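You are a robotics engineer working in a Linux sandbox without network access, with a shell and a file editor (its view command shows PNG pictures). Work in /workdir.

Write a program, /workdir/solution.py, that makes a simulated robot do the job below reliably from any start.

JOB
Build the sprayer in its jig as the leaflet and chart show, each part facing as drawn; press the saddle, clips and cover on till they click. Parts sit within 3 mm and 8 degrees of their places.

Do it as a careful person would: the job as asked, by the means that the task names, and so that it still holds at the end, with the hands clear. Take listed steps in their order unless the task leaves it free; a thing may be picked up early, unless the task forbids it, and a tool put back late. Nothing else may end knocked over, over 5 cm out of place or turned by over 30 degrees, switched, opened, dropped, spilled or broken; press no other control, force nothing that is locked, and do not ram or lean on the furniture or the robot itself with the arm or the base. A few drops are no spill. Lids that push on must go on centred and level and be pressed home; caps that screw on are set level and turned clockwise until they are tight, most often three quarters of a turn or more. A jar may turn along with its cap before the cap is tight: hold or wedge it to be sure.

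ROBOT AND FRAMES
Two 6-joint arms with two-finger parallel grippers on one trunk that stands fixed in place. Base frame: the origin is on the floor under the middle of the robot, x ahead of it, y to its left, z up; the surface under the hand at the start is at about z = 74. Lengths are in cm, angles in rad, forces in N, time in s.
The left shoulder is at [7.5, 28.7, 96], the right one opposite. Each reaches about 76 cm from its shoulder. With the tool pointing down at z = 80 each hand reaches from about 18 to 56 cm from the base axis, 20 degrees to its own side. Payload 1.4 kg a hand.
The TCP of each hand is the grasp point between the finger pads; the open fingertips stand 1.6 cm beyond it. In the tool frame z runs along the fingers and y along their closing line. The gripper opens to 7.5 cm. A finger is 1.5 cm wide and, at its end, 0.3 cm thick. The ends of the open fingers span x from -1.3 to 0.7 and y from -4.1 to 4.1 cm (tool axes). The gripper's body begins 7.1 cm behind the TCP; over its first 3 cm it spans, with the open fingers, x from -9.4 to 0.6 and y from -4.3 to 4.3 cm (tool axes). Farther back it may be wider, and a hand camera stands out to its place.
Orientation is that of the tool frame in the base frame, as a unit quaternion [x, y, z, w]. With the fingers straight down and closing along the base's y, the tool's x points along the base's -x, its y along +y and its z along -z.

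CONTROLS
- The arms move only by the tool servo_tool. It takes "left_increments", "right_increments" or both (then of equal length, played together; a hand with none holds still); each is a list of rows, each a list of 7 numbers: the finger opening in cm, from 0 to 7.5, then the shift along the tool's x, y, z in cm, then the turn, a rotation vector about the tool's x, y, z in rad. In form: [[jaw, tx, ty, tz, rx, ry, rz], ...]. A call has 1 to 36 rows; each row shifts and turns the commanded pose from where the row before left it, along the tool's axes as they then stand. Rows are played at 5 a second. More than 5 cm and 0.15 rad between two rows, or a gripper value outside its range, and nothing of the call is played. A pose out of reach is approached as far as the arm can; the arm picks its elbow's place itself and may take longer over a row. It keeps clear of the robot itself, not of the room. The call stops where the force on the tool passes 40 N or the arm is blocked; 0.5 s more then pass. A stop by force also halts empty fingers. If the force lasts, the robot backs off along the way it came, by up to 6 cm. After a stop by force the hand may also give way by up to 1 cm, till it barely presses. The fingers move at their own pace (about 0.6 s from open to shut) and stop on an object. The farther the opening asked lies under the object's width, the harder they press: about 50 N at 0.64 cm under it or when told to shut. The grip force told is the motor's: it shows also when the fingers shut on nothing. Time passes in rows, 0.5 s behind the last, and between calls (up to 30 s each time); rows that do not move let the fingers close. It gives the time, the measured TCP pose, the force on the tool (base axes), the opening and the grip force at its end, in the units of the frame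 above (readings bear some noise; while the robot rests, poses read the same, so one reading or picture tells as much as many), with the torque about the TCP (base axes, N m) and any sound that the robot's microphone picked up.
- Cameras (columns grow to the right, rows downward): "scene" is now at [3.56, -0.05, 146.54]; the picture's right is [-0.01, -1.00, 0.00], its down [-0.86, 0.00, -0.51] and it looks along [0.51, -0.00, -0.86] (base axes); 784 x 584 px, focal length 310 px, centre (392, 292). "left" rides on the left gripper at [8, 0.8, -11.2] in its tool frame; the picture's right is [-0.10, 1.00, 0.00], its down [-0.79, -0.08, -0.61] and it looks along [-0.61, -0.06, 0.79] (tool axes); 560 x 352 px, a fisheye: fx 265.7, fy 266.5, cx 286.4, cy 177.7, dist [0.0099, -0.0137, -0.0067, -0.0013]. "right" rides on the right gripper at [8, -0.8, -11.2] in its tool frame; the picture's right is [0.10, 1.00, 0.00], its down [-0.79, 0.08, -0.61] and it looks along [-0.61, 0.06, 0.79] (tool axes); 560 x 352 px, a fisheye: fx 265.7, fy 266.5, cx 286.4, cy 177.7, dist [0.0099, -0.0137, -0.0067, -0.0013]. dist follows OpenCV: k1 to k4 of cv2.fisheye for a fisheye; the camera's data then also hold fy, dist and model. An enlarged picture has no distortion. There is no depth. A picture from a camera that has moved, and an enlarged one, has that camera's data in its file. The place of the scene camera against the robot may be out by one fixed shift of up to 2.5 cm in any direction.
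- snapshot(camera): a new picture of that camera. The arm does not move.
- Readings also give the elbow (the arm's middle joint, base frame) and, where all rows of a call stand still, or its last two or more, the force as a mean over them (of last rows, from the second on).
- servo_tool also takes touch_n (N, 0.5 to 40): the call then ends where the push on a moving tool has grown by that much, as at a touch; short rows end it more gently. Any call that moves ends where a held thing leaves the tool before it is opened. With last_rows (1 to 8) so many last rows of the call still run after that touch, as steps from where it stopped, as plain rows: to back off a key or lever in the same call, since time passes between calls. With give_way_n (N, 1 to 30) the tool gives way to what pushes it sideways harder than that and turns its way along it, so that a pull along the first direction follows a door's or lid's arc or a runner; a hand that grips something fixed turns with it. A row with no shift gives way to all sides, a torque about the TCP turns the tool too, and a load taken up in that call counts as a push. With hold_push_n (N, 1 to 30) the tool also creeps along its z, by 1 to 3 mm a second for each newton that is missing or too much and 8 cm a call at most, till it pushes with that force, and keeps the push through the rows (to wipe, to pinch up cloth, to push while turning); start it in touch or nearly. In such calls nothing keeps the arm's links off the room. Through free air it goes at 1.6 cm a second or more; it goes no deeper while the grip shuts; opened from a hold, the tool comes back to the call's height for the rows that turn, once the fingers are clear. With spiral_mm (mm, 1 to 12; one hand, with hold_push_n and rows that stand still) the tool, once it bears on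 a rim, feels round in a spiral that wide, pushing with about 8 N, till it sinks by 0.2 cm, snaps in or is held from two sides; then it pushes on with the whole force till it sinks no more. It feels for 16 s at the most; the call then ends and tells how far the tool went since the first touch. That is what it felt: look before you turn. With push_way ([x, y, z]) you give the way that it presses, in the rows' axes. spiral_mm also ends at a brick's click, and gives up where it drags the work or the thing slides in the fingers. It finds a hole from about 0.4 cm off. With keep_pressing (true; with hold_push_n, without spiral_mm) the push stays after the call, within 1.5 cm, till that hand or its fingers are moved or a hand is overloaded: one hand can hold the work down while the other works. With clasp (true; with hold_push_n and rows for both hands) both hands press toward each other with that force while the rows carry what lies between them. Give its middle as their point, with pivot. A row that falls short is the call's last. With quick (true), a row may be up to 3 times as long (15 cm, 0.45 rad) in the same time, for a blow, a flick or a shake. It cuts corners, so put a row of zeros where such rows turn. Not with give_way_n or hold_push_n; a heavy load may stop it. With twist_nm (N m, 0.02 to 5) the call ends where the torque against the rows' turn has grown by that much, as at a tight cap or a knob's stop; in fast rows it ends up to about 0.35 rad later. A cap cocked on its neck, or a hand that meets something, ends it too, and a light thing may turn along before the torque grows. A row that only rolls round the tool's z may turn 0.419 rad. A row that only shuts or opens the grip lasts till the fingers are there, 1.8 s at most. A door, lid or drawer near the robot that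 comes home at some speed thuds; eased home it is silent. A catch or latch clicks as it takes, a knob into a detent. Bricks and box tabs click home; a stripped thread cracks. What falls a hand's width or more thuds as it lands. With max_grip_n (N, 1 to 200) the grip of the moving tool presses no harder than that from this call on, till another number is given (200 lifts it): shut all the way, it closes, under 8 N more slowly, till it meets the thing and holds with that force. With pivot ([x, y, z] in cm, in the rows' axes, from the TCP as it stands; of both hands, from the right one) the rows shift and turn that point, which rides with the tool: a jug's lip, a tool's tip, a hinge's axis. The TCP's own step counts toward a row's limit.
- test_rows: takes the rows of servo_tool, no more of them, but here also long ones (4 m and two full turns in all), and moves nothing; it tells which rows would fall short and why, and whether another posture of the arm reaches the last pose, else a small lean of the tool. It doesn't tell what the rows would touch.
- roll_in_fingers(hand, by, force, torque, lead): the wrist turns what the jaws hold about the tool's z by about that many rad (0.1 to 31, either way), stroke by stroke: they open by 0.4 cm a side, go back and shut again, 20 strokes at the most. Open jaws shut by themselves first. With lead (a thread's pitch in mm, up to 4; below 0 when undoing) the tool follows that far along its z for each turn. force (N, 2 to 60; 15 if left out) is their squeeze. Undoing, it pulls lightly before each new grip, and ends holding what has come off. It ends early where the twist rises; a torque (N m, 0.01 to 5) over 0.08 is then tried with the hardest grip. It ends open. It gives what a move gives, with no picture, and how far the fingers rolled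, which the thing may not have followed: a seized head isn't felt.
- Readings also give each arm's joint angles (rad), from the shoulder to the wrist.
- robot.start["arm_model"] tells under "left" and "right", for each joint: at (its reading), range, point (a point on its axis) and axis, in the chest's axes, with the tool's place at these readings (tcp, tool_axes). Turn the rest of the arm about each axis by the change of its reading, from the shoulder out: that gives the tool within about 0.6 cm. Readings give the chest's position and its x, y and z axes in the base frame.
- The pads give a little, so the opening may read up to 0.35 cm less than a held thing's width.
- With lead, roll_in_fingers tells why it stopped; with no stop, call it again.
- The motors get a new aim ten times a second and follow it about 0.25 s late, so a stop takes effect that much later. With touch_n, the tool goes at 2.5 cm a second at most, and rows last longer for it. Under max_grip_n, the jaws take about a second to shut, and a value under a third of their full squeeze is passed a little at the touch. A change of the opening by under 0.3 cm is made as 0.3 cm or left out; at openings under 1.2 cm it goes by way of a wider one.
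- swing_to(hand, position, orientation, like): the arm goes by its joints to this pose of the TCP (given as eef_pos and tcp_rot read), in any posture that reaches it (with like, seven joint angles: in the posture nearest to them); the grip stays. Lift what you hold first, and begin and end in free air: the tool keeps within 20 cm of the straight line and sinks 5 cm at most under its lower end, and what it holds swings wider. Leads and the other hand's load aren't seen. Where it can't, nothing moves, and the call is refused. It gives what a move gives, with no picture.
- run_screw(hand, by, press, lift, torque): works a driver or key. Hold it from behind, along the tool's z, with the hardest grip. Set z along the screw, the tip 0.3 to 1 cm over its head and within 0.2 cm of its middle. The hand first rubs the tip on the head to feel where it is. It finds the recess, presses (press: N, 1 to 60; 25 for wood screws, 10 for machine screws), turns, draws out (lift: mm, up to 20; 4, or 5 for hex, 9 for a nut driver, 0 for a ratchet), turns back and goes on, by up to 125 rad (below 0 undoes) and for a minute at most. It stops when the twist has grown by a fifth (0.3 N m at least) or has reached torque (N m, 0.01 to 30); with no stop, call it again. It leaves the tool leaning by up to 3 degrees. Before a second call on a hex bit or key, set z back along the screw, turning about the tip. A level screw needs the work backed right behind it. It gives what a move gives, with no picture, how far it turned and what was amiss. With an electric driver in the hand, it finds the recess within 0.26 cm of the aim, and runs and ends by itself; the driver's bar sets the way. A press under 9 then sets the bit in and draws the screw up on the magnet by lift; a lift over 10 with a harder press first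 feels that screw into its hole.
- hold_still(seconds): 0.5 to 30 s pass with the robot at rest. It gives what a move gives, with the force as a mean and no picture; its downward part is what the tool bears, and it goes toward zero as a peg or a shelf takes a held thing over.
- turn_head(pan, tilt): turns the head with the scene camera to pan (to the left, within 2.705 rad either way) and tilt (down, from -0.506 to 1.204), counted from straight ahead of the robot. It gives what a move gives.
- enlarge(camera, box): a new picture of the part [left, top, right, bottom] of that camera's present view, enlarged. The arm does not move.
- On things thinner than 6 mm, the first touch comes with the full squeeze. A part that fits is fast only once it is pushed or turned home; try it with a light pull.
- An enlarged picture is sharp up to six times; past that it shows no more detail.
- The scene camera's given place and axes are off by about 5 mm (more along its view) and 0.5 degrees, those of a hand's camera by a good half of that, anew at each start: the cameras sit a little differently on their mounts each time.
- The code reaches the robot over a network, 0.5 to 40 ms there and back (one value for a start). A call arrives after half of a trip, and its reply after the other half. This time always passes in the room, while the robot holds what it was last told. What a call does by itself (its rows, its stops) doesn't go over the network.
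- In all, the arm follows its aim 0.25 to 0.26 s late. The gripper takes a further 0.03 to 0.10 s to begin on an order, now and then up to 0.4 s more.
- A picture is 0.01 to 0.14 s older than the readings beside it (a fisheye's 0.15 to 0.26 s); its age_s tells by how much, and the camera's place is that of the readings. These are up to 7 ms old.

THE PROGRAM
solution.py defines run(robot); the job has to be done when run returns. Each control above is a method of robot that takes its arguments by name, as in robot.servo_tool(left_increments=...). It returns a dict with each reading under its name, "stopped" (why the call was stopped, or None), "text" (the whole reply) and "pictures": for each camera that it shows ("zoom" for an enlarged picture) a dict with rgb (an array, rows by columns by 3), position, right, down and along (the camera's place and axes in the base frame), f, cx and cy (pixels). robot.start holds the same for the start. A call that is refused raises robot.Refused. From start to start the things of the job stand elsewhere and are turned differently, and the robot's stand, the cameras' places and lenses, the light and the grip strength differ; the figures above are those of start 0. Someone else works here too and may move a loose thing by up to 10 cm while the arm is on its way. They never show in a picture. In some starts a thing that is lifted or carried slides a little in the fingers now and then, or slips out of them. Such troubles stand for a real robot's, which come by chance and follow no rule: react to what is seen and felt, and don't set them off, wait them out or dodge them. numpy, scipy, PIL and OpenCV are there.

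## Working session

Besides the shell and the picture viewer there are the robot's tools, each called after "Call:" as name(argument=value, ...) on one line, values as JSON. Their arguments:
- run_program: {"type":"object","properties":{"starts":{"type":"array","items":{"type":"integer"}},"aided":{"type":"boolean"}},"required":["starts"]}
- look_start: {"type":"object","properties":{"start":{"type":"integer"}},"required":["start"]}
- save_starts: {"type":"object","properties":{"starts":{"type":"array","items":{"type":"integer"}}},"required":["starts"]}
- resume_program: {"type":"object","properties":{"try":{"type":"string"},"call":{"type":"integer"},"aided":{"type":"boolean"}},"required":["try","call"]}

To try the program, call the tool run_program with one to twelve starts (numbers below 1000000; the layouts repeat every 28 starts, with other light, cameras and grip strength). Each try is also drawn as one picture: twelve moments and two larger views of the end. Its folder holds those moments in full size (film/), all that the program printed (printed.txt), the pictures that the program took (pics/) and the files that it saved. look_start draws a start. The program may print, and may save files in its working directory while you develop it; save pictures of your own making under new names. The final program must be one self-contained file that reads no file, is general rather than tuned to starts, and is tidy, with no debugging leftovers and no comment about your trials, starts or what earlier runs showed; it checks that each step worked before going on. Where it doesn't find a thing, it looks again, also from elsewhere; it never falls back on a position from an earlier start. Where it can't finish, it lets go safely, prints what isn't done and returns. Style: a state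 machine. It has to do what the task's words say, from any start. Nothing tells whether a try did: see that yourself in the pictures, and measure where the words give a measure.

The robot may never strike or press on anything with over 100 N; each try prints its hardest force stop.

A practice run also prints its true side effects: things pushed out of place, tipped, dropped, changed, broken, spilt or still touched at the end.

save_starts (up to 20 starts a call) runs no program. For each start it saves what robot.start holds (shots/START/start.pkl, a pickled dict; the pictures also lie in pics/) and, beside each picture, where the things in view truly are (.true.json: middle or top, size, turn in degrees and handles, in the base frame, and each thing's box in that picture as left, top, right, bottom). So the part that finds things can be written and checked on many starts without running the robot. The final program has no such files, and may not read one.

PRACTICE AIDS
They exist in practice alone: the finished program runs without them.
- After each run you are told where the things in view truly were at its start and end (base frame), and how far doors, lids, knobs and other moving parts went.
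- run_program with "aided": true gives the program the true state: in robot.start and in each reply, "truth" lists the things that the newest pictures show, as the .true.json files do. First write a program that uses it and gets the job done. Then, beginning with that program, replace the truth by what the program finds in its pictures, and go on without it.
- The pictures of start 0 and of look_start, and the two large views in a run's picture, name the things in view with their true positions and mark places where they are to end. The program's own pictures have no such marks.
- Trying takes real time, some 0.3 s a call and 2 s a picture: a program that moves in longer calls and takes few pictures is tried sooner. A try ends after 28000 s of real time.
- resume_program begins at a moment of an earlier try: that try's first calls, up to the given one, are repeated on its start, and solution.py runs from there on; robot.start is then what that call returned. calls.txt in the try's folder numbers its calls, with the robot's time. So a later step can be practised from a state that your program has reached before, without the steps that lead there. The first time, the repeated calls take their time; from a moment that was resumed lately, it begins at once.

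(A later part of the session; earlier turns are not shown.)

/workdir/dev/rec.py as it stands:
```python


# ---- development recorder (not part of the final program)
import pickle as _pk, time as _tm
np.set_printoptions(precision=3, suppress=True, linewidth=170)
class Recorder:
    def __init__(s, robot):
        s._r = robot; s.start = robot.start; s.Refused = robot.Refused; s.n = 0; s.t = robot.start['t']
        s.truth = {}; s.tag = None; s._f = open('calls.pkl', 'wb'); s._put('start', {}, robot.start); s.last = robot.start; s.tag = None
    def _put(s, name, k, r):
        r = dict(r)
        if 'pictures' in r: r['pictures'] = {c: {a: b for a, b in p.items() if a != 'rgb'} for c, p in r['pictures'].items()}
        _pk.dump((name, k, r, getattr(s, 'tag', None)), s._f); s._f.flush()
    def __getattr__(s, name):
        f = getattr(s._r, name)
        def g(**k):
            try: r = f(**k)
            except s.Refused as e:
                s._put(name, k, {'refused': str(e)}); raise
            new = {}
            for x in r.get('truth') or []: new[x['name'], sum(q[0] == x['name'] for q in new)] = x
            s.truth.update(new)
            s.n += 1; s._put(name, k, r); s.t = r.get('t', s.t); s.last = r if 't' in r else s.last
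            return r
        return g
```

```bash
cd /workdir; cat src/e_models.py
```

```text
# ---------------------------------------------------------------- shapes of the things
# Frame of the sprayer: x from the handle to the barrel, y from the jet to the motor,
# z up from the shell's rim. Each part's own frame has these axes when it is seated.

TABLE_Z = 74.0
PLATE = 1.0
SHELL_IN_JIG = (0.02, 0.04, 2.95)
BARREL = 6.0
HANDLE_POSTS = [(2.0, 8.3), (2.0, 0.9), (-8.14, 8.31), (-8.14, 1.3)]
BARREL_POSTS = [(8.15, 10.0), (3.85, 10.0), (7.965, 1.2), (8.05, -9.8), (3.94, -9.8)]


def rounded(x, y, radius, grow=0.0):
    """Outline of a rectangle with round corners, grown on every side."""
    corners = [(x[1] - radius, y[1] - radius), (x[0] + radius, y[1] - radius),
               (x[0] + radius, y[0] + radius), (x[1] - radius, y[0] + radius)]
    angles = (np.arange(4)[:, None] + np.arange(5) / 4) * np.pi / 2
    return (np.array(corners)[:, None] + (radius + grow) * np.stack([np.cos(angles), np.sin(angles)], -1)
            ).reshape(-1, 2)


def handle_outline(grow=0.0, back=2.99):
    return rounded((-9.25, back), (0.19, 9.31), 1.36, grow)


def window_outline(grow=0.0):
    return rounded((-7.23, 1.29), (1.70, 5.70), 0.89, grow)


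def loft(loops, paint, sharp=True):
    """A closed band whose cross sections run through the loops, given as (outline, level)."""
    sections = np.stack([ring(outline, 2, level) for outline, level in loops], 1)
    return [Piece(a, b, paint, sharp=sharp) for a, b in zip(sections, np.roll(sections, -1, 0))]


def chamfered(axis, face, way, thick, span, floor, top, chamfer, paint):
    """A wall that faces against way along the axis, with a lead-in at its top."""
    profile = [(face, floor), (face + way * thick, floor), (face + way * thick, top),
               (face + way * chamfer, top), (face, top - chamfer)]
    return prism(profile, 1 - axis, *span, paint)


def guides(axis, middle, half, thick, span, floor, top):
    return [chamfered(axis, middle + way * half, way, thick, span, floor, top, 0.15, 'grey') for way in (-1, 1)]


def cradle(axis, place, half, bed, ribs, floor, top=-0.05):
    """Ribs across the axis and two end stops round a part with these half sizes."""
    thin = half[axis] < 0.5
    pieces = guides(1 - axis, place[1 - axis], half[1 - axis], 0.21,
                    about(place[axis], min(0.6, half[axis] + 0.21)), floor, -0.4)
    for rib in ribs:
        spans = [about(place[axis], half[axis]), about(rib, 0.205)]
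        pieces += guides(axis, place[axis], half[axis], 0.21 if thin else 0.3, spans[1], floor, top)
        pieces.append(box(spans[axis], spans[1 - axis], (floor, bed), 'grey'))
    return pieces


def ledges(axis, place, reach, bed, floor, top):
    """The two pockets that take the legs of a clip whose width lies along the axis."""
    pieces = []
    for way in (-1, 1):
        spans = [about(place[axis], 0.657), sorted(place[1 - axis] + way * np.array(reach))]
        pieces += guides(axis, place[axis], 0.657, 0.25, spans[1], floor, top)
        pieces.append(box(spans[axis], spans[1 - axis], (floor, bed), 'grey'))
    return pieces


SEATS = {'water pump': (BARREL, 2.053, 0.14), 'pump motor': (BARREL, 6.706, 0.04),
         'inlet valve': (BARREL, -5.994, 0.29), 'inline filter': (BARREL, -2.294, 0.045),
         'brass jet': (BARREL, -9.551, 0.047), 'lamp board': (BARREL, -7.947, 0.05),
         'trigger switch': (2.143, 4.003, 0.27), 'battery cell': (-3.276, 7.509, 0.25),
         'charging board': (-8.09, 4.702, 0.0), 'control board': (-3.022, 0.768, 0.0),
         'far cell clip': (-1.77, 7.509, 0.6), 'near cell clip': (-4.778, 7.509, 0.6),
         'motor saddle': (BARREL, 6.706, 0.64), 'vented cover': (0, 0, 0)}


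def shell_solid():
    deep, floor = -2.3, -1.64
    pieces = [rod(1.42, 0, 2.13, 2.89, 'grey', (-6.02, 0.05), bevel=0.1),
              prism(circle(0.3, (-6.02, 0.05), 8), 0, 1.6, 2.13, 'grey', sharp=False)]
    for way in (-1, 1):
        end = [(3.25, 0), (8.75, 0), (8.5, -1.2), (7.2, -2.2), (4.8, -2.2), (3.5, -1.2)]
        pieces += [box(sorted(BARREL + way * np.array([2.75, 3.05])), (-11.1, 11.1), (-0.5, 0), 'grey'),
                   box(sorted(BARREL + way * np.array([3.05, 3.25])), (-0.24, 9.38), (-0.5, 0), 'grey'),
                   prism(end, 1, *sorted((way * 10.7, way * 11.1)), 'grey')]
    for a in np.arange(8) * np.pi / 8:
        section = [(BARREL + r * math.cos(t), -0.45 - (r - 1.0) * math.sin(t))
                   for r, t in ((2.75, a), (3.05, a), (3.05, a + np.pi / 8), (2.75, a + np.pi / 8))]
        pieces.append(prism(section, 1, -11.1, 11.1, 'grey', sharp=False))
    for outer, inner, low in ((handle_outline(), handle_outline(-0.31), floor),
                              (window_outline(0.31), window_outline(), -1.95)):
        pieces += loft([(outer, low), (outer, 0), (inner, 0), (inner, low)], 'grey')
    pieces += loft([(handle_outline(-0.2), -1.95), (handle_outline(), floor), (window_outline(0.1), floor),
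                    (window_outline(0.1), -1.95)], 'grey', sharp=False)
    for outside, inside, way in ((0.19, 0.5, 1), (9.31, 9.0, -1)):
        pieces += [box((1.4, 2.9), sorted((outside, inside)), (floor, 0), 'grey'),
                   prism([(2.9, inside), (1.9, inside), (2.9, inside + way)], 2, floor, 0, 'grey', sharp=False)]
    for posts, top in ((BARREL_POSTS, 1.165), (HANDLE_POSTS, 1.05)):
        pieces += [rod(0.265, 2, -1.5, top, 'grey', at, sides=12) for at in posts]
    pieces += cradle(0, SEATS['pump motor'], (1.387, 2.136), -1.31, (8.307, 5.104), deep)
    pieces += cradle(0, SEATS['water pump'], (1.336, 1.784), -1.16, (3.252, 1.851), deep)
    pieces += cradle(0, SEATS['inline filter'], (0.935, 1.63), -0.855, (-1.196, -3.39), deep)
    pieces += cradle(0, SEATS['inlet valve'], (0.937, 1.136), -0.76, (-5.243, -6.746), deep)
    pieces += cradle(0, SEATS['brass jet'], (0.835, 0.836), -0.753, (-9.149,), deep)
    pieces += cradle(1, SEATS['lamp board'], (1.738, 0.113), -1.55, (4.546, 7.454), deep)
    pieces += cradle(1, SEATS['battery cell'], (3.294, 0.938), -0.653, (-0.368, -6.184), floor, top=0.26)
    pieces += cradle(0, SEATS['trigger switch'], (0.354, 1.435), -0.75, (5.0, 3.0), floor)
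    pieces += cradle(1, SEATS['control board'], (3.548, 0.113), -1.3, (0.187, -6.231), floor)
    pieces += cradle(0, SEATS['charging board'], (0.113, 2.04), -1.3, (6.41, 3.0), floor)
    for name in ('far cell clip', 'near cell clip'):
        pieces += ledges(0, SEATS[name], (0.956, 1.416), -0.25, floor, 0.15)
    return Solid(pieces + ledges(1, SEATS['motor saddle'], (1.416, 1.877), -0.36, deep, 0.05))


def cover_solid():
    pieces = []
    for radius, top, span in ((3.05, 2.53, (-11.1, 11.1)), (3.25, 2.75, (-0.24, 9.38))):
        dome = [(BARREL + radius * math.cos(a), 0.7 + (top - 0.7) * math.sin(a)) for a in np.linspace(0, np.pi, 17)]
        pieces.append(prism([(BARREL + radius, 0)] + dome + [(BARREL - radius, 0)], 1, *span, 'white'))
    edge = [(0, 0)] + [(0.26 * (1 - math.cos(a)), 1.68 + 0.26 * math.sin(a)) for a in np.linspace(0, np.pi / 2, 4)]
    pieces += loft([(handle_outline(-inset, 4.5), z) for inset, z in edge]
                   + [(window_outline(inset), z) for inset, z in edge[::-1]], 'white')
    return Solid(pieces + [rod(0.32, 2, 1.93, 1.944, 'any', at, sides=12) for at in HANDLE_POSTS])


# The jig's blocks: the axis they face along, their inner face, the way outward, and their span.
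BLOCKS = [(1, 9.426, 1, (-5.01, -1.5)), (1, 0.156, -1, (-5.01, -1.5)), (0, -9.293, -1, (3.03, 6.55)),
          (0, 9.348, 1, (5.04, 8.05)), (0, 9.237, 1, (-10.28, -8.05)), (0, 2.823, -1, (-10.28, -8.05))]
BLOCK_THICKNESS, BLOCK_HEIGHT = 1.25, 2.82


def jig_solid():
    pads = [((-8.84, -7.63), (1.02, 8.57), 1.0), ((4.83, 7.25), (8.05, 9.06), 0.38),
            ((4.83, 7.25), (0.51, 2.53), 0.28), ((4.83, 7.25), (-9.57, -8.56), 0.38)]
    return Solid([box((-11.25, 11.25), (-13.1, 13.1), (-PLATE, 0), 'grey', bevel=0.1)]
                 + [chamfered(axis, face, way, BLOCK_THICKNESS, span, 0, BLOCK_HEIGHT, 0.4, 'blue')
                    for axis, face, way, span in BLOCKS]
                 + [box(x, y, (0, height), 'blue') for x, y, height in pads])


def kitting_board(rails, slots):
    """A board with pairs of rails, as (axis, place, half gap, half length, height), and slots."""
    for axis, place, reach in slots:
        for way in (-1, 1):
            rails = rails + [(axis, np.add(place, way * reach * np.eye(2)[1 - axis]), 0.11, 0.25, 1.1)]
    pieces = [box((-5.5, 5.5), (-12.5, 12.5), (-0.8, 0), 'grey', bevel=0.08)]
    for axis, place, gap, length, height in rails:
        for way in (-1, 1):
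            spans = [sorted(place[axis] + way * np.array([gap, gap + 0.25])), about(place[1 - axis], length)]
            pieces.append(box(spans[axis], spans[1 - axis], (0, height), 'grey'))
    return Solid(pieces)


def arch(axis, outer, inner, half_height, paint):
    """A clip or saddle whose legs stand apart along the axis and thicken toward the feet."""
    bar, top = half_height - 0.25, inner + 0.25
    legs = [[(way * top, bar), (way * outer, -half_height), (way * (inner + 0.12), -half_height),
             (way * inner, 0.2 - half_height), (way * inner, bar)] for way in (-1, 1)]
    return ([prism(rectangle((-top, top), (bar, half_height)), 1 - axis, -0.595, 0.595, paint, 0.05)]
            + [prism(leg, 1 - axis, -0.595, 0.595, paint) for leg in legs])


def banded(radius, axis, levels, paints):
    return [rod(radius, axis, lo, hi, paint, bevel=0.06 * (lo == levels[0] or hi == levels[-1]))
            for lo, hi, paint in zip(levels, levels[1:], paints)]


Pad = namedtuple('Pad', 'axis span patches')


def pad(axis, half_width, *patches):
    """Two opposite faces that the fingers may hold, with their patches in the other two coordinates."""
    return Pad(axis, (-half_width, half_width), patches)


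class Kind:
    """What is known of a sort of part: its shape, where to hold it, its symmetry and how it can lie."""

    def __init__(self, pieces, paint, pads, entry, round_axis=None, two_way=False, snaps=False,
                 weight_at=(0, 0, 0), press_at=(), solid_pieces=0):
        self.solid = pieces if isinstance(pieces, Solid) else Solid(pieces)
        self.paint, self.pads, self.entry = PAINT[paint], pads, entry
        self.round_axis, self.snaps = round_axis, snaps
        self.weight_at = np.array(weight_at, float)
        self.press_at = press_at or [(0, 0, self.solid.hi[2])]
        self.reach = np.linalg.norm(self.solid.corners, axis=1).max()
        self.large, self.thin = bool(self.reach > 8), bool(min(self.solid.hi - self.solid.lo) < 0.55)
        self.body = Solid(pieces[:solid_pieces]) if solid_pieces else self.solid
        rolls = np.eye(3)[None] if round_axis is None else spin(round_axis, np.arange(24) * np.pi / 12)
        self.twins = pose(np.concatenate([rolls, rolls @ rz(np.pi)]) if two_way else rolls)
        downs = []
        for down in (-EZ,) if self.large else (-EZ, EZ, -EX, EX, -EY, EY):
            if not any((self.twins[:, :3, :3] @ down @ other > 0.99).any() for other in downs):
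                downs.append(down)
        self.lies = [aligning(down, -EZ) for down in downs]

    def lying(self, rot, at=(0, 0, 0)):
        """The pose with this turn in which the part's lowest corner is as high as the point."""
        return pose(rot, at - EZ * (self.solid.corners @ rot[2]).min())

    @functools.cache
    def ways_to_lie(self):
        """All poses on a level surface that look different, in steps of 15 degrees."""
        poses = []
        for lie, yaw in itertools.product(self.lies, np.arange(24) * np.pi / 12):
            T = self.lying(rz(yaw) @ lie)
            looks = (T @ self.twins)[:, :3, :3]
            if all((looks * other[:3, :3]).sum((1, 2)).max() < 2.99 for other in poses):
                poses.append(T)
        return poses

    def nearest_twin(self, T, other):
        """The pose that looks like T and is turned least from the other."""
        twins = T @ self.twins
        T = twins[(twins[:, :3, :3] * other[:3, :3]).sum((1, 2)).argmax()]
        if self.round_axis is None:
            return T
        axis = self.round_axis
        return pose(aligning(other[:3, axis], T[:3, axis]) @ other[:3, :3], T[:3, 3])

    def apart(self, T, other):
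        """Distance and angle between two poses of the part."""
        T = self.nearest_twin(T, other)
        return norm(T[:3, 3] - other[:3, 3]), norm(rotvec(T @ inv(other)))

    def levelled(self, T):
        """The nearest pose in which the part lies on a face, and the angle to it."""
        if self.round_axis is None:
            ups = np.vstack([T[:3, :3].T, -T[:3, :3].T])
        else:
            axis = T[:3, self.round_axis]
            ups = unit([axis, -axis, EZ - axis * axis[2]])
        up = ups[ups[:, 2].argmax()]
        return pose(aligning(up, EZ) @ T[:3, :3], T[:3, 3]), angle_between(up, EZ)


def square(u, v):
    return (-u, u), (-v, v)


def arch_pads(axis, outer, inner, half_height):
    top = inner + 0.25
    legs = [(sorted((way * inner, way * (top + outer) / 2)), (-half_height, half_height)) for way in (-1, 1)]
    return [pad(axis, outer, ((-0.6, 0.6), (-half_height, half_height - 0.2))),
            pad(1 - axis, 0.6, ((-top, top), (half_height - 0.25, half_height)), *legs)]


def handle_pads(z):
    return [Pad(1, (0.19, 1.70), [((-6.3, 0.4), z)]), Pad(1, (5.70, 9.31), [((-6.3, 0.4), z)]),
            Pad(0, (-9.25, -7.23), [((2.6, 4.8), z)])]


PUMP = Kind([box((-1.29, 1.29), (-0.78, 1.75), (-1.3, 1.3), 'black', bevel=0.15),
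             box((-1.29, 1.29), (-1.75, -0.78), (-1.3, 1.3), 'cream', bevel=0.15),
             rod(0.3, 1, -2.29, -1.75, 'cream', (0, -0.11), bevel=0.04, sides=16),
             box((-0.19, 0.19), (0.465, 1.465), (1.3, 1.305), 'white'),
             prism([(-0.64, 0.465), (0.64, 0.465), (0, -0.4)], 2, 1.3, 1.305, 'white')],
            'black', [pad(1, 1.75, square(1.15, 1.15)), pad(0, 1.3, square(1.6, 1.15)),
                      pad(2, 1.3, square(1.15, 1.6))], entry=1.11)
MOTOR = Kind(banded(1.35, 1, (-2.1, 1.46, 2.1), ('silver', 'red'))
             + [rod(0.35, 1, -2.77, -2.1, 'brass', bevel=0.04, sides=16)],
             'red', [pad(0, 1.35, square(2.0, 0)), pad(1, 2.1, square(1.2, 0.5), square(0.5, 1.2), square(0.9, 0.9))],
             entry=0.91, round_axis=1)
VALVE = Kind([box((-0.9, 0.9), (-1.1, 1.1), (-1.05, 1.05), 'green', bevel=0.13),
              rod(0.35, 0, -2.42, -0.9, 'green', (0, -0.05), bevel=0.05, sides=16)],
             'green', [pad(1, 1.1, square(0.8, 0.95)), pad(0, 0.9, square(1.0, 0.95)), pad(2, 1.05, square(0.8, 1.0))],
             entry=0.71)
FILTER = Kind(banded(0.9, 1, (-1.6, -1.41, -1.11, 1.11, 1.41, 1.6), ('orange', 'white') * 2 + ('orange',)),
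              'orange', [pad(0, 0.9, square(1.5, 0)), pad(1, 1.6, square(0.8, 0.3), square(0.3, 0.8), square(0.6, 0.6))],
              entry=0.45, round_axis=1, two_way=True)
JET = Kind([rod(0.8, 1, -0.8, 0.8, 'brass', bevel=0.09), prism(circle(0.7, sides=12), 1, -0.805, 0.805, 'any', sharp=False),
            Piece(ring(circle(0.5, sides=16), 1, -0.8), ring(circle(0.25, sides=16), 1, -1.1), 'black')],
           'brass', [pad(0, 0.8, square(0.75, 0)), Pad(1, (-1.1, 0.8), [square(0.2, 0.2)])], entry=0.36, round_axis=1)
LAMP = Kind([box((-1.7, 1.7), (-0.08, 0.08), (-1.6, 1.6), 'navy')]
            + [box(about(0.8 * math.cos(a), 0.18), (-0.28, -0.08), about(1.09 * math.sin(a), 0.18), 'cream', bevel=0.02)
               for a in np.arange(6) * np.pi / 3],
            'navy', [pad(1, 0.08, square(1.7, 1.6)), pad(0, 1.7, square(0, 1.6))], entry=1.5, solid_pieces=1)
SWITCH = Kind([box((-0.31, 0.31), (-1.4, 1.4), (-1.02, 1.02), 'black', bevel=0.06),
               box((-0.21, 0.21), (-0.3, 0.3), (1.02, 1.28), 'red', bevel=0.05)],
              'black', [pad(0, 0.31, square(1.35, 1.0)), pad(1, 1.4, square(0.25, 1.0))], entry=0.71, two_way=True)
CELL = Kind(banded(0.9, 0, (-3.25, 2.0, 3.13, 3.25), ('purple', 'red', 'purple'))
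            + [prism(circle(0.78, sides=12), 0, -3.255, 3.255, 'any', sharp=False)],
            'purple', [pad(1, 0.9, square(3.1, 0)), pad(0, 3.25, square(0.8, 0.3), square(0.3, 0.8), square(0.6, 0.6))],
            entry=0.3, round_axis=0)
CHARGER = Kind([box((-0.08, 0.08), (-2, 2), (-1.3, 1.3), 'red'),
                box((-0.39, -0.08), (-0.45, 0.45), (0.02, 0.77), 'silver', bevel=0.03),
                box((-0.22, -0.08), (0.81, 1.2), (0.28, 0.74), 'black')],
               'red', [pad(0, 0.08, square(2.0, 1.3)), pad(1, 2.0, square(0, 1.3))], entry=1.25)
CONTROL = Kind([box((-3.5, 3.5), (-0.08, 0.08), (-1.3, 1.3), 'green'),
                box((0.61, 1.81), (0.08, 0.3), (-0.16, 0.86), 'black', bevel=0.02),
                box((-1.36, -0.67), (0.08, 0.34), (-0.12, 0.52), 'silver', bevel=0.03),
                box((-2.38, -1.88), (0.08, 0.355), (-0.15, 0.49), 'cream', bevel=0.02)],
               'green', [pad(1, 0.08, square(3.5, 1.3)), pad(0, 3.5, square(0, 1.3))], entry=1.25)
CLIP = Kind(arch(1, 1.36, 0.945, 0.84, 'teal'), 'teal', arch_pads(1, 1.36, 0.945, 0.84),
            entry=0.4, two_way=True, snaps=True, weight_at=(0, 0, 0.2))
SADDLE = Kind(arch(0, 1.81, 1.4, 1.01, 'yellow'), 'yellow', arch_pads(0, 1.81, 1.4, 1.01),
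              entry=0.41, two_way=True, snaps=True, weight_at=(0, 0, 0.3))
SHELL = Kind(shell_solid(), 'grey', handle_pads((-1.6, 0)), entry=2.1, weight_at=(3.0, 1.7, -1.0))
COVER = Kind(cover_solid(), 'white', handle_pads((0, 1.68)), entry=1.17, snaps=True, weight_at=(3.0, 1.7, 1.3),
             press_at=[(2.0, 1.0, 1.94), (BARREL, -6.0, 2.53), (BARREL, 6.0, 2.75), (-8.2, 4.0, 1.94)])

LEAFLET = [('lower shell', SHELL), ('water pump', PUMP), ('pump motor', MOTOR), ('inlet valve', VALVE),
           ('inline filter', FILTER), ('brass jet', JET), ('lamp board', LAMP), ('trigger switch', SWITCH),
           ('battery cell', CELL), ('charging board', CHARGER), ('control board', CONTROL),
           ('far cell clip', CLIP), ('near cell clip', CLIP), ('motor saddle', SADDLE), ('vented cover', COVER)]

TABLE = Solid([box((-100, 200), (-200, 200), (TABLE_Z - 4, TABLE_Z), 'table', sharp=False)])
JIG = jig_solid()
KITTING_BOARDS = {
    1: kitting_board([(0, (2.6, 8.05), 1.12, 1.45, 0.5), (0, (2.6, -8.5), 0.82, 1.1, 0.4),
                      (0, (-2.6, -3.0), 0.75, 0.56, 0.4)], [(1, (-2.6, 2.5), 1.45)]),
    -1: kitting_board([(1, (0, 9.8), 0.82, 2.3, 0.4), (0, (2.6, -8.5), 0.38, 1.0, 0.8)],
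                      [(1, (0, 4.6), 3.2), (0, (2.6, -1.5), 1.7)])}

# ---------------------------------------------------------------- shape of a hand, in the tool's frame

# Cross sections of a finger: z, back and front edge in x, inner and outer face from the jaw line.
FINGER = np.array([(1.58, -0.58, 0.56, 0.0, 0.23), (-1.2, -3.1, 0.58, 0.03, 0.68), (-3.6, -5.35, 0.6, 0.12, 1.62),
                   (-4.5, -6.5, 0.6, 0.15, 2.0), (-5.3, -9.4, 0.6, 0.2, 2.3), (-7.1, -9.4, 0.6, 0.2, 2.5)])


def finger_at(z, column):
    return np.interp(z, FINGER[::-1, 0], FINGER[::-1, column])


def hand_solid(gap):
    pieces = []
    for way in (-1, 1):
        rings = [[(x, way * (gap / 2 + y), z) for x, y in rectangle((back, front), (inner, outer))]
                 for z, back, front, inner, outer in FINGER]
        pieces += [Piece(a, b, 'hand', bevel=0.06, sharp=a[0][2] > -2) for a, b in zip(rings, rings[1:])]
    return Solid(pieces + [box((-9.4, 0.7), (-4.6, 4.6), (-10, -6.7), 'hand', sharp=False)])


def camera_mount(side):
    right, along = unit([-0.098 * side, 0.995, 0]), unit([-0.609, -0.06 * side, 0.791])
    return pose(np.stack([right, np.cross(along, right), along], 1), (8, 0.8 * side, -11.18))


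def finger_points():
    """Points over the front part of one finger: x, y from the jaw line, z, and y as a share of its thickness."""
    points = []
    for z in np.r_[np.arange(1.6, 0, -0.15), np.arange(0, -4.6, -0.35)]:
        back, front, outer = finger_at(z, 1) - 0.03, finger_at(z, 2) + 0.04, finger_at(z, 4) + 0.04
        across = np.linspace(back, front, 2 + int((front - back) / (0.15 if z > 1.5 else 0.45 if z > -1 else 0.9)))
        points += [(x, outer, z, 1) for x in across]
        points += [(x, share * outer, z, share) for x in (across if z > 1.5 else (back, front))
                   for share in ((0, 0.25, 0.5, 0.75) if z > 1.5 else (0, 0.35, 0.7) if z > 0 else (0, 0.5))]
    return np.array(points)


def body_points(side):
    """Points round the gripper's body, the wrist and the camera."""
    palm = [(x, y, z) for x in np.linspace(-9.4, 0.6, 5) for y in np.linspace(-4.5, 4.5, 5) for z in (-7.0, -9.5)
            if z > -8 or abs(y) > 4 or x in (-9.4, 0.6)]
    heels = [(x, y, z) for x, z in ((-9.4, -5.3), (-7.5, -4.8)) for y in np.linspace(-3.5, 3.5, 5)]
    wrist = [(x, y, z) for z, radius in ((-13, 3.2), (-18, 5.0), (-23, 5.0)) for x, y in circle(radius, (-4.4, 0), 6)]
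    cube = apply(camera_mount(side), list(itertools.product((-1.4, 1.4), (-1.4, 1.4), (-2.9, 0))))
    return np.vstack([palm, heels, wrist, cube, [(x, 0.4 * side, -12.5) for x in (2, 5)]])


FINGER_POINTS = finger_points()
BODY_POINTS = {side: body_points(side) for side in (1, -1)}
```

```bash
cd /workdir; sed -n 95,293p src/c_fit.py; cat dev/mk.sh; ls dev
```

```text
        return np.stack(np.meshgrid(np.arange(self.size[0]), np.arange(self.size[1])), -1)

    def project(self, points):
        c = apply(inv(self.T), points)
        return self.centre + self.f * c[..., :2] / np.maximum(c[..., 2:], 1e-3)

    def rays(self, pixels):
        d = (np.asarray(pixels, float) - self.centre) / self.f
        return unit(np.concatenate([d, np.ones(d.shape[:-1] + (1,))], -1)) @ self.T[:3, :3].T

    def on_level(self, pixels, z):
        rays, eye = self.rays(pixels), self.T[:3, 3]
        return eye + rays * ((z - eye[2]) / rays[..., 2:])

    def scale(self, point):
        """Pixels per cm at a point."""
        return self.f / max(1.0, (point - self.T[:3, 3]) @ self.T[:3, 2])

    def shows(self, pixels, margin=3):
        return ((pixels > margin) & (pixels < self.size - 1 - margin)).all(-1)

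    def colours(self, pixels, sigma=0.6):
        flat = pixels.reshape(len(pixels), -1, 2).astype(np.float32)
        out = cv2.remap(self.smooth(sigma), flat[..., 0], flat[..., 1], cv2.INTER_LINEAR,
                        borderMode=cv2.BORDER_REPLICATE)
        return out.reshape(pixels.shape[:-1] + (3,))


Edges = namedtuple('Edges', 'points pixels normals paints contrast weights index along')


def visible_edges(solid, T, view, step=5.0, most=900):
    """Points on the solid's edges that the view should show, with what lies on both sides."""
    eye = view.T[:3, 3]
    ends, normals = apply(T, solid.edges), solid.edge_normals @ T[:3, :3].T
    facing = (normals * (eye - ends.mean(1))[:, None]).sum(2) > 0
    outline = facing[:, 0] ^ facing[:, 1]
    ahead = ((ends - eye) @ view.T[:3, 2] > 1.5).all(1)
    flat = view.project(ends)
    inside = ((flat.max(1) > 0) & (flat.min(1) < view.size)).all(1)
    crease = facing.all(1) & ~solid.edge_smooth & (solid.edge_bevel < 0.12)
    index = np.flatnonzero((outline | crease) & ahead & inside & solid.edge_sharp)
    length = np.minimum(np.linalg.norm(flat[index, 1] - flat[index, 0], axis=1), 900)
    step = max(step, length.sum() / (3 * most))
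    counts = np.diff(np.floor(np.r_[0, np.cumsum(length / step)]).astype(int))
    first = np.repeat(np.cumsum(counts) - counts, counts)
    along = (np.arange(counts.sum()) - first + 0.5) / np.repeat(counts, counts)
    index = np.repeat(index, counts)
    run = ends[index, 1] - ends[index, 0]
    sharp = ends[index, 0] + along[:, None] * run
    pixels = view.project(sharp)
    tangent = unit(view.project(sharp + 0.01 * unit(run)) - pixels)
    across = np.c_[tangent[:, 1], -tangent[:, 0]]
    pair = normals[index]
    outward = unit(np.cross(run, sharp - eye))
    outward *= np.where((outward * pair.sum(1)).sum(1) < 0, -1, 1)[:, None]
    outward = np.where(outline[index, None], outward, unit(pair.sum(1)))
    core = pair.sum(1) / np.maximum(1 + (pair[:, 0] * pair[:, 1]).sum(1), 0.3)[:, None]
    points = sharp + solid.edge_bevel[index, None] * (outward - core)
    rounded = solid.edge_bevel[index] / np.linalg.norm(run, axis=1)
    keep = view.shows(pixels) & ((np.minimum(along, 1 - along) > rounded) | (rounded > 0.15))
    rows = np.flatnonzero(keep)
    n = len(rows)
    probes = np.vstack([pixels[rows] + s * across[rows] for s in (0, -1.3, 1.3)])
    depth, paint, normal = cast([(solid, T)] + view.others, eye, view.rays(probes))
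    depth, paint, normal = depth.reshape(3, n), paint.reshape(3, n), normal.reshape(3, n, 3)
    distance = np.linalg.norm(sharp[rows] - eye, axis=1)
    differs = (paint[1] != paint[2]) | ((normal[1] * normal[2]).sum(1) < 0.85) | (
        np.abs(depth[1] - depth[2]) > 0.7)
    hand = (paint[1:] == PAINT['hand']) & (depth[1:] < distance) & (solid.paints[0] != PAINT['hand'])
    seen = (depth[0] > distance - 0.04) & differs & ~hand.any(0)
    height = eye[2] + depth[1:] * view.rays(pixels[rows])[:, 2]
    contrast = normal[2, :, 2] - normal[1, :, 2] + np.clip(0.5 * (height[1] - height[0]), -0.6, 0.6)
    contrast = np.where(paint[1] == paint[2], contrast, 0)
    weights = np.where(paint[1] == paint[2], np.clip(np.abs(contrast), 0.15, 0.8), 1.0)
    chosen = np.flatnonzero(seen)
    if len(chosen) > most:
        chosen = chosen[np.linspace(0, len(chosen) - 1, most).astype(int)]
    rows = rows[chosen]
    return Edges(points[rows], view.project(points[rows]), across[rows], paint[1:, chosen].T,
                 contrast[chosen], weights[chosen], index[rows], along[rows])


def edge_evidence(view, edges, reach):
    """Offsets across each edge point at which the picture has a fitting edge, and their strength."""
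    stride = max(1.0, reach / 14)
    offsets = np.arange(-reach - 2 * stride, reach + 2.1 * stride, stride)
    tangent = np.c_[-edges.normals[:, 1], edges.normals[:, 0]]
    line = edges.pixels[:, None] + offsets[:, None] * edges.normals[:, None]
    sigma = 0.6 * round(stride)
    colours = sum(view.colours(line + s * tangent[:, None], sigma) for s in (-1.5, 0, 1.5)) / 3
    change = colours[:, 2:] - colours[:, :-2]
    slope = np.linalg.norm(change, axis=2)
    left, mid, right = slope[:, :-2], slope[:, 1:-1], slope[:, 2:]
    peak = (mid >= left) & (mid > right)
    places = offsets[2:-2] + stride * peak * 0.5 * (left - right) / np.minimum(left - 2 * mid + right, -1e-6)
    floor = 0.025 + 0.09 * colours[:, 2:-2].mean(2)
    strength = peak * mid ** 2 / (mid ** 2 + floor ** 2)
    sides = colours[:, :-4], colours[:, 4:]
    for side in (0, 1):
        for paint in set(edges.paints[:, side]) - {PAINT['any']}:
            rows = np.flatnonzero(edges.paints[:, side] == paint)
            strength[rows] *= 0.1 + 0.9 * likeness(sides[side][rows], paint)
            if PAINTS[paint] in HUES or PAINTS[paint] == 'black':
                rows = rows[edges.paints[rows, 1 - side] == PAINT['any']]
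                strength[rows] *= 1 - 0.7 * likeness(sides[1 - side][rows], paint)
    brighter = np.sign(change[:, 1:-1].sum(2))
    wrong = brighter * edges.contrast[:, None] < -0.25
    return places, np.where(wrong, 0.25, 1) * strength * view.shows(line[:, 2:-2], 1)


def edge_jacobian(view, edges, pivot):
    """Pixels that each edge point moves across its edge for a twist about the pivot."""
    c = apply(inv(view.T), edges.points)
    n = edges.normals
    pull = np.c_[n, -(n * c[:, :2]).sum(1) / c[:, 2]] * (view.f / c[:, 2:]) @ view.T[:3, :3].T
    return np.c_[pull, np.cross(edges.points - pivot, pull)]


def matched(places, strength, expected, sigma):
    """Soft choice among each point's candidates: the weight of the match and its offset."""
    share = strength * np.exp(-0.5 * ((places - expected[:, None]) / sigma) ** 2)
    total = share.sum(1)
    return total / (total + 0.12), (share * places).sum(1) / (total + 1e-9), total


def best_shift(view, edges, reach):
    """The shift of the picture, within reach pixels, that lays most edge points on edges."""
    stride = max(1, round(reach / 22))
    rows = np.linspace(0, len(edges.pixels) - 1, min(350, len(edges.pixels))).astype(int)
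    part = Edges(*(a[rows] for a in edges))
    grid = np.arange(-reach, reach + 0.1, stride)
    shifts = np.stack(np.meshgrid(grid, grid), -1).reshape(-1, 2)
    gap = 0.8 * stride + 0.8
    score = np.zeros(len(shifts))
    for paints in {tuple(p) for p in part.paints}:
        k = np.flatnonzero((part.paints == paints).all(1))
        at = part.pixels[k, None] + shifts
        a, b = (view.colours(at + s * part.normals[k, None], 0.6 * stride) for s in (-gap, gap))
        slope = ((a - b) ** 2).sum(2)
        fit = slope / (slope + (0.04 + 0.07 * (a + b).mean(2)) ** 2)
        fit *= (0.1 + 0.9 * likeness(a, paints[0])) * (0.1 + 0.9 * likeness(b, paints[1]))
        fit *= np.where(np.sign((b - a).sum(2)) * part.contrast[k, None] < -0.25, 0.25, 1)
        score += part.weights[k] @ np.where(view.shows(at, 0), fit, 0.15)
    score *= 1 - 0.15 * (shifts ** 2).sum(1) / reach ** 2
    return shifts[score.argmax()]


Fit = namedtuple('Fit', 'T info score count')
SIZE_DOUBT = 0.018


def fit_pose(solid, T, views, info, reach=0.4, pivot=None, search=0.0, mean=None, most=900):
    """The solid's pose that best fits the views.

    info is the information matrix, about the pivot, of the expected pose (mean, else T).
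    reach and search are how far, in cm, edges are looked for and the whole is shifted first.
    The solid may look a little larger or smaller than it is, so its size tells its distance only roughly.
    """
    mean = T if mean is None else mean
    pivot = apply(T, solid.middle) if pivot is None else pivot
    if search:
        view = views[0]
        edges = visible_edges(solid, T, view, most=most)
        if len(edges.pixels) > 8:
            scale = view.scale(edges.points.mean(0))
            shift = best_shift(view, edges, search * scale) / scale
            T = shifted(T, view.T[:3, :2] @ shift)
    size = 0.0
    for span in (reach, reach / 2, reach / 4, 0):
        sets = []
        for view in views:
            edges = visible_edges(solid, T, view, most=most)
            if len(edges.pixels):
                scale = view.scale(edges.points.mean(0))
                pixels, close = max(3.0, span * scale, 0.06 * scale), max(1.3, 0.027 * scale)
                J, sight_line = edge_jacobian(view, edges, pivot), edges.points.mean(0) - view.T[:3, 3]
                swell = J[:, :3] @ sight_line * SIZE_DOUBT / solid.radius
                sets.append((edges.weights, np.c_[J, swell], pixels, close, *edge_evidence(view, edges, pixels)))
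        if not sets:
            return Fit(T, info, 0.0, 0)
        prior = block_diag(info, 1)
        off, change = np.r_[twist_between(mean, T, pivot), 0], np.r_[np.zeros(6), size]
        for share in (0.6, 0.5, 0.42, 0.35, 0.3, 0.27, 0.27):
            total, pull, hit, count = prior.copy(), -prior @ off, 0.0, 0.0
            for weights, J, pixels, close, places, strength in sets:
                sigma = max(0.8, share * pixels)
                sure, offset, _ = matched(places, strength, J @ change, sigma)
                w = weights * sure / (4 * sigma ** 2) * min(1, 200 / len(J))
                total += J.T @ (w[:, None] * J)
                pull += J.T @ (w * offset)
                hit += weights @ np.minimum(1, 1.6 * matched(places, strength, J @ change, close)[2])
                count += weights.sum()
            change = np.linalg.solve(total, pull)
        T, size, score = moved(T, change[:6], pivot), change[6], hit / count
    note_size(size * SIZE_DOUBT / solid.radius)  #dev
    return Fit(T, np.linalg.inv(np.linalg.inv(total)[:6, :6]), score, count)


#!/bin/bash
# dev build; usage: mk.sh '{"stop":...}'
cd /workdir
echo "${1:-{\}}" > dev/opt.json
rm -f dev/halt
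( echo "import os; os.environ['OMP_NUM_THREADS']=os.environ['OPENBLAS_NUM_THREADS']='1'"; cat src/[a-z]_*.py dev/rec.py dev/notes.py ) > solution.py
python3 -c "import ast;ast.parse(open('solution.py').read())" && python3 -m pyflakes solution.py 2>/dev/null | head
attic
e1.py
e2.py
e3.py
e4.py
e5.py
e6.py
ed.py
err.py
kin.py
kin0.py
lead.py
lg.sh
lib.py
m_arch.py
m_arch2.py
m_cal0.py
m_col.py
m_col2.py
m_cover.py
m_fing.py
m_jig.py
m_jump.py
m_parts.py
m_sag.py
m_shell.py
m_slide.py
m_slip.py
m_trail.py
mk.sh
mkx.sh
notes.py
opt.json
ov.py
ov2.py
rec.py
sum.py
t.py
t2.py
t_cal.py
t_face.py
t_find.py
t_fing.py
t_ho.py
t_hue.py
t_kit.py
t_m.py
t_plan.py
t_seq.py
t_x.py
t_x2.py
tr.py
util.py
x1.py
x2.py
x_a.py
xlib.py
```

```bash
cd /workdir; sed -n 20,68p src/d_arm.py; cat dev/ed.py; grep -h "  gap " runs/02*/log.txt | awk '$3<0.3 || $4<0.3 {print}' | head -40; cat dev/notes.py | head -90
```

```text
    points = [shoulder(side) + 0 * rot[..., 0], shoulder(side) + 2 * rot[..., 0]]
    axes = [-side * rot[..., 2]] + [rot[..., 1]] * 3
    for angle, link in ((q[..., 1], (0, 0, UPPER_ARM)), (q[..., 2] - np.pi / 2, (24.5, 0, 6)),
                        (q[..., 3] - np.pi / 2, (0, 0, -7.4))):
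        rot = rot @ ry(angle)
        points.append(points[-1] + rot @ link)
    axes.append(side * rot[..., 0])
    rot = rot @ rx(side * (q[..., 4] - np.pi / 2)) @ rz(side * q[..., 5])
    T = pose(rot @ DOWN, points[-1] + rot @ WRIST_TO_TCP)
    return T, np.stack(points + points[-1:], -2), np.stack(axes + [side * rot[..., 2]], -2)


def forward(side, q):
    return chain(side, q)[0]


def jacobian(side, q, point):
    """The twist about a point that each joint gives the tool."""
    _, points, axes = chain(side, q)
    return np.r_[np.cross(axes, point - points).T, axes.T]


def inverse(side, T):
    """Joint angles for a tool pose, and by how many cm the arm could reach farther."""
    rot = T[..., :3, :3] @ DOWN
    x, y, z = np.moveaxis(T[..., :3, 3] - rot @ WRIST_TO_TCP - shoulder(side), -1, 0)
    heading = np.arctan2(y, x)
    local = rz(-heading) @ rot
    pitch = np.arctan2(local[..., 0, 2], local[..., 2, 2])
    out, up = np.hypot(x, y) - 2 + 7.4 * np.sin(pitch), z + 7.4 * np.cos(pitch)
    span = np.hypot(out, up)
    bend = np.arccos(np.clip((span ** 2 - UPPER_ARM ** 2 - FOREARM ** 2) / (2 * UPPER_ARM * FOREARM),
                             -1, math.cos(LEAST_BEND)))
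    lean = np.arctan2(out, up) - np.arctan2(FOREARM * np.sin(bend), UPPER_ARM + FOREARM * np.cos(bend))
    q = np.stack([-side * heading, lean, bend + CRANK, pitch + np.pi - lean - bend - CRANK,
                  np.pi / 2 - side * np.arcsin(np.clip(local[..., 1, 2], -1, 1)),
                  side * np.arctan2(local[..., 1, 0], local[..., 1, 1])], -1)
    return q, UPPER_ARM + FOREARM - span


def sag(side, q):
    """By how much the links hang under the motors' angles; it is the shoulder that gives under the arm's weight."""
    lever = np.linalg.norm((apply(forward(side, q), (-3, 0, -12)) - shoulder(side))[..., :2], axis=-1)
    return np.multiply.outer(lever - 40, (0, 2.3e-4, 0, 0, 0, 0))


def reachable(side, T):
    q, slack = inverse(side, T)
    return slack > 0.25 and np.minimum(q - JOINT_LO, JOINT_HI - q).min() > 0.035
def sub(f,a,b,n=1):
    f='/workdir/'+(f if '/' in f else 'src/'+[x for x in __import__('os').listdir('/workdir/src') if x.startswith(f+'_')][0])
    s=open(f).read(); assert s.count(a)>=1,(f,a); assert n==0 or s.count(a)==1,('many',f,a); open(f,'w').write(s.replace(a,b))
def between(f,a,b,new):
    f='/workdir/'+(f if '/' in f else 'src/'+[x for x in __import__('os').listdir('/workdir/src') if x.startswith(f+'_')][0])
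    s=open(f).read(); i=s.index(a); j=s.index(b,i) if b else len(s); open(f,'w').write(s[:i]+new+s[j:])
    gap 0.07 0.16 F [0.50 -0.40 0.80]
    gap 0.06 0.16 F [-0.90 -0.40 0.80]
    gap 0.38 0.16 F [-1.90 0.90 1.00]
    gap 0.06 0.16 F [-0.60 -0.20 -0.80]
    gap 0.06 0.16 F [0.30 0.40 0.00]
    gap 0.34 0.16 F [-1.60 -0.50 0.50]
    gap 0.07 0.16 F [-0.40 0.00 0.00]
    gap 0.06 0.16 F [-0.50 0.10 0.70]
    gap 0.06 0.16 F [0.90 -0.40 0.10]
    gap 0.34 0.16 F [-0.70 -0.40 -0.30]
    gap 0.04 0.16 F [-1.50 0.00 -0.10]
    gap 0.05 0.16 F [-0.10 0.60 -0.50]
    gap 0.05 0.16 F [-0.50 0.90 0.40]
    gap 0.05 0.16 F [0.20 0.10 0.00]
    gap 0.03 0.16 F [-0.50 0.20 0.90]
    gap 0.05 0.16 F [-1.10 -0.20 -0.40]
    gap 0.03 0.16 F [0.20 0.10 1.50]
    gap 0.06 0.16 F [0.40 -0.10 0.10]
    gap 0.06 0.16 F [-0.30 -2.40 0.90]
    gap 0.06 0.16 F [1.40 0.80 -0.10]
    gap 0.06 0.16 F [-0.70 -0.50 0.40]
    gap 0.03 0.16 F [0.80 -0.30 -0.10]
    gap 0.07 0.16 F [0.00 0.00 0.70]
    gap 0.03 0.16 F [-0.10 0.80 -0.30]
    gap 0.05 0.16 F [-0.70 0.30 0.20]
    gap 0.05 0.16 F [0.20 0.70 -0.10]
    gap 0.03 0.16 F [0.00 0.10 0.10]
    gap 0.06 0.16 F [-1.30 -0.10 0.00]
    gap 0.09 0.16 F [-0.10 -0.50 1.00]
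    gap 0.04 0.16 F [0.30 0.50 0.30]
    gap 0.07 0.16 F [-0.20 -0.20 -0.60]
    gap 0.05 0.16 F [0.20 -0.10 0.70]
    gap 0.05 0.16 F [-0.40 0.10 -0.50]


# ---- development notes (not part of the final program)
import os as _os, io as _io, json as _js, glob as _gl
cv2.setNumThreads(1)
_OPT = _js.load(open('/workdir/dev/opt.json'))
_T0 = _tm.time()
def _fmt(a):
    if isinstance(a, np.ndarray): return '[' + ' '.join(('%.2f' if abs(a).max() > .09 else '%.3f') % x for x in a.ravel()) + ']'
    return '%.2f' % a if isinstance(a, float) else str(a)
def note(*a):
    with open('log.txt', 'a') as f: print('   ', *map(_fmt, a), file=f)
def _named():
    return {id(v): k for k, v in globals().items() if isinstance(v, (Kind, Solid, type))}
class _P(_pk.Pickler):
    def persistent_id(s, o):
        return 'robot' if isinstance(o, Recorder) else s.names.get(id(o))
class _U(_pk.Unpickler):
    def persistent_load(s, k): return s.robot if k == 'robot' else globals()[k]
def checkpoint(job, state):
    import zlib
    r = job.robot
    with open('log.txt', 'a') as f:
        print('%d t=%.0f real=%.0f %s %s' % (r.n, r.t, _tm.time() - _T0, state.__name__, job.part.name if job.part else ''), file=f)
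    _os.makedirs('states', exist_ok=True)
    b = _io.BytesIO(); p = _P(b); p.names = _named()
    p.names.update({id(k.solid): n + '.solid' for n, k in globals().items() if isinstance(k, Kind)})
    p.dump((job, state.__name__, {h: {k: v for k, v in q.items()} for h, q in r.start['pictures'].items() if h != 'scene'} if 0 else None))
    name = 'states/%05d.pkl' % r.n
    if not _os.path.exists(name): open(name, 'wb').write(zlib.compress(b.getvalue(), 1))
    stop = _OPT.get('stop')
    if stop and state.__name__ == 'choose' and any(p.built and p.name == stop for p in job.bench.parts): raise SystemExit
    if _os.path.exists('/workdir/dev/halt'): raise SystemExit
def load_state(path, robot):
    import zlib
    u = _U(_io.BytesIO(zlib.decompress(open(path, 'rb').read()))); u.robot = robot
    u.persistent_load = lambda k: robot if k == 'robot' else eval(k, globals())
    return u.load()
def resumed(robot):
    try:
        if robot.start['t'] == 0:
            job = Job(robot); job.run(job.set_up)
        else:
            run, n = _OPT['resume']; robot.n = n
            job, state, _ = load_state('/workdir/runs/%s/states/%05d.pkl' % (run, n), robot)
            _arm = globals()['Arm']; globals()['Arm'] = lambda *a: None
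            fresh = Job(robot); globals()['Arm'] = _arm
            for o, new in [(job, fresh), (job.bench, Bench())] + [(p, Part(p.name, p.kind)) for p in job.bench.parts]:
                for k, v in vars(new).items(): vars(o).setdefault(k, v)
            exec(_OPT.get('patch', ''), dict(globals(), job=job))
            if _OPT.get('x'): exec(open('/workdir/dev/' + _OPT['x']).read(), dict(globals(), job=job))
            job.run(getattr(job, _OPT.get('state') or state))
    except SystemExit:
        print('halted')
    print('calls', robot.n, 'sim', robot.t, 'real', round(_tm.time() - _T0))
    return True
def _draw(view, things):
    im = np.clip((view.raw * np.float32(view.gain) / 255) ** .8 * 255, 0, 255).astype(np.uint8)
    for s, T, col in things:
        for p in visible_edges(s, T, view, step=3, most=4000).pixels:
            u, v = np.round(p).astype(int)
            if 0 <= u < im.shape[1] and 0 <= v < im.shape[0]: im[v, u] = col
    return im
def _save(name, im):
    _os.makedirs('ov', exist_ok=True); cv2.imwrite('ov/%s.jpg' % name, im[..., ::-1], [1, 92])
def note_fit(job, what, view, part, A, B, score, solid=None, count=None, quiet=0):
    solid = solid or part.solid
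    if B is None: note(what, 'NONE'); _save('%05d_%s' % (job.robot.n, what), _draw(view, [])); return
    if part is not None and not part.kind.large: B = part.kind.nearest_twin(B, A)
    H = job.arm.T; d = twist_between(A, B, H[:3, 3] if solid.radius > 8 else A[:3, 3])
    if what == 'held': d = np.r_[d[:3] @ H[:3, :3], d[3:] @ H[:3, :3]]
    if not quiet: note(job.robot.n, what, score, d[:3], (d[3:] / DEG).round(1), '' if count is None else 'n%d' % count, 's%.1f%%' % (100 * _SIZE[0]))
    with open('fits.pkl', 'ab') as f: _pk.dump((job.robot.n, what, job.part.name, A, B, score, view.T, view.f, view.centre, H, job.arm.gap, job.arm.side, _SIZE[0], job.arm.joints, job.arm.bias), f)
    _save('%05d_%s' % (job.robot.n, what), _draw(view, [(solid, B, (255, 0, 255)), (*view.others[-1], (0, 255, 255))]))
def note_bench(job, view):
    b = job.bench
    note('survey: jig', b.jig[:2, 3], 'boards', list(b.boards), 'missing', [p.name for p in b.parts if p.T is None])
    view.others = []
    _save('%05d_survey' % job.robot.n, cv2.resize(_draw(view, [(s, T, (255, 0, 255)) for s, T in b.things()]), None, fx=.6, fy=.6, interpolation=cv2.INTER_AREA))
def _desc(side, T):
    q, s = inverse(side, T)
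    return '%s t%.0f az%.0f r%.0f sl%.1f' % (_fmt(T[:3, 3]), angle_between(T[:3, 2], -EZ) / DEG, math.atan2(T[1, 2], T[0, 2]) / DEG, abs(math.asin(T[2, 1])) / DEG, s)
def note_move(job, source):
    m = job.move
    if m is None: return note('NO PLAN')
    note('LR'[m.side < 0], 'w%.1f c%.1f' % (m.width, m.cost), _desc(m.side, source @ m.grip), '->', _desc(m.side, m.target @ m.grip), m.stop + ' ROUGH' * m.rough)
def note_stop(job):
    import sys
    note('STOPPED', repr(sys.exc_info()[1])[:200], 'gap', job.arm.gap, job.arm.force)
def _truth(job, name):
```

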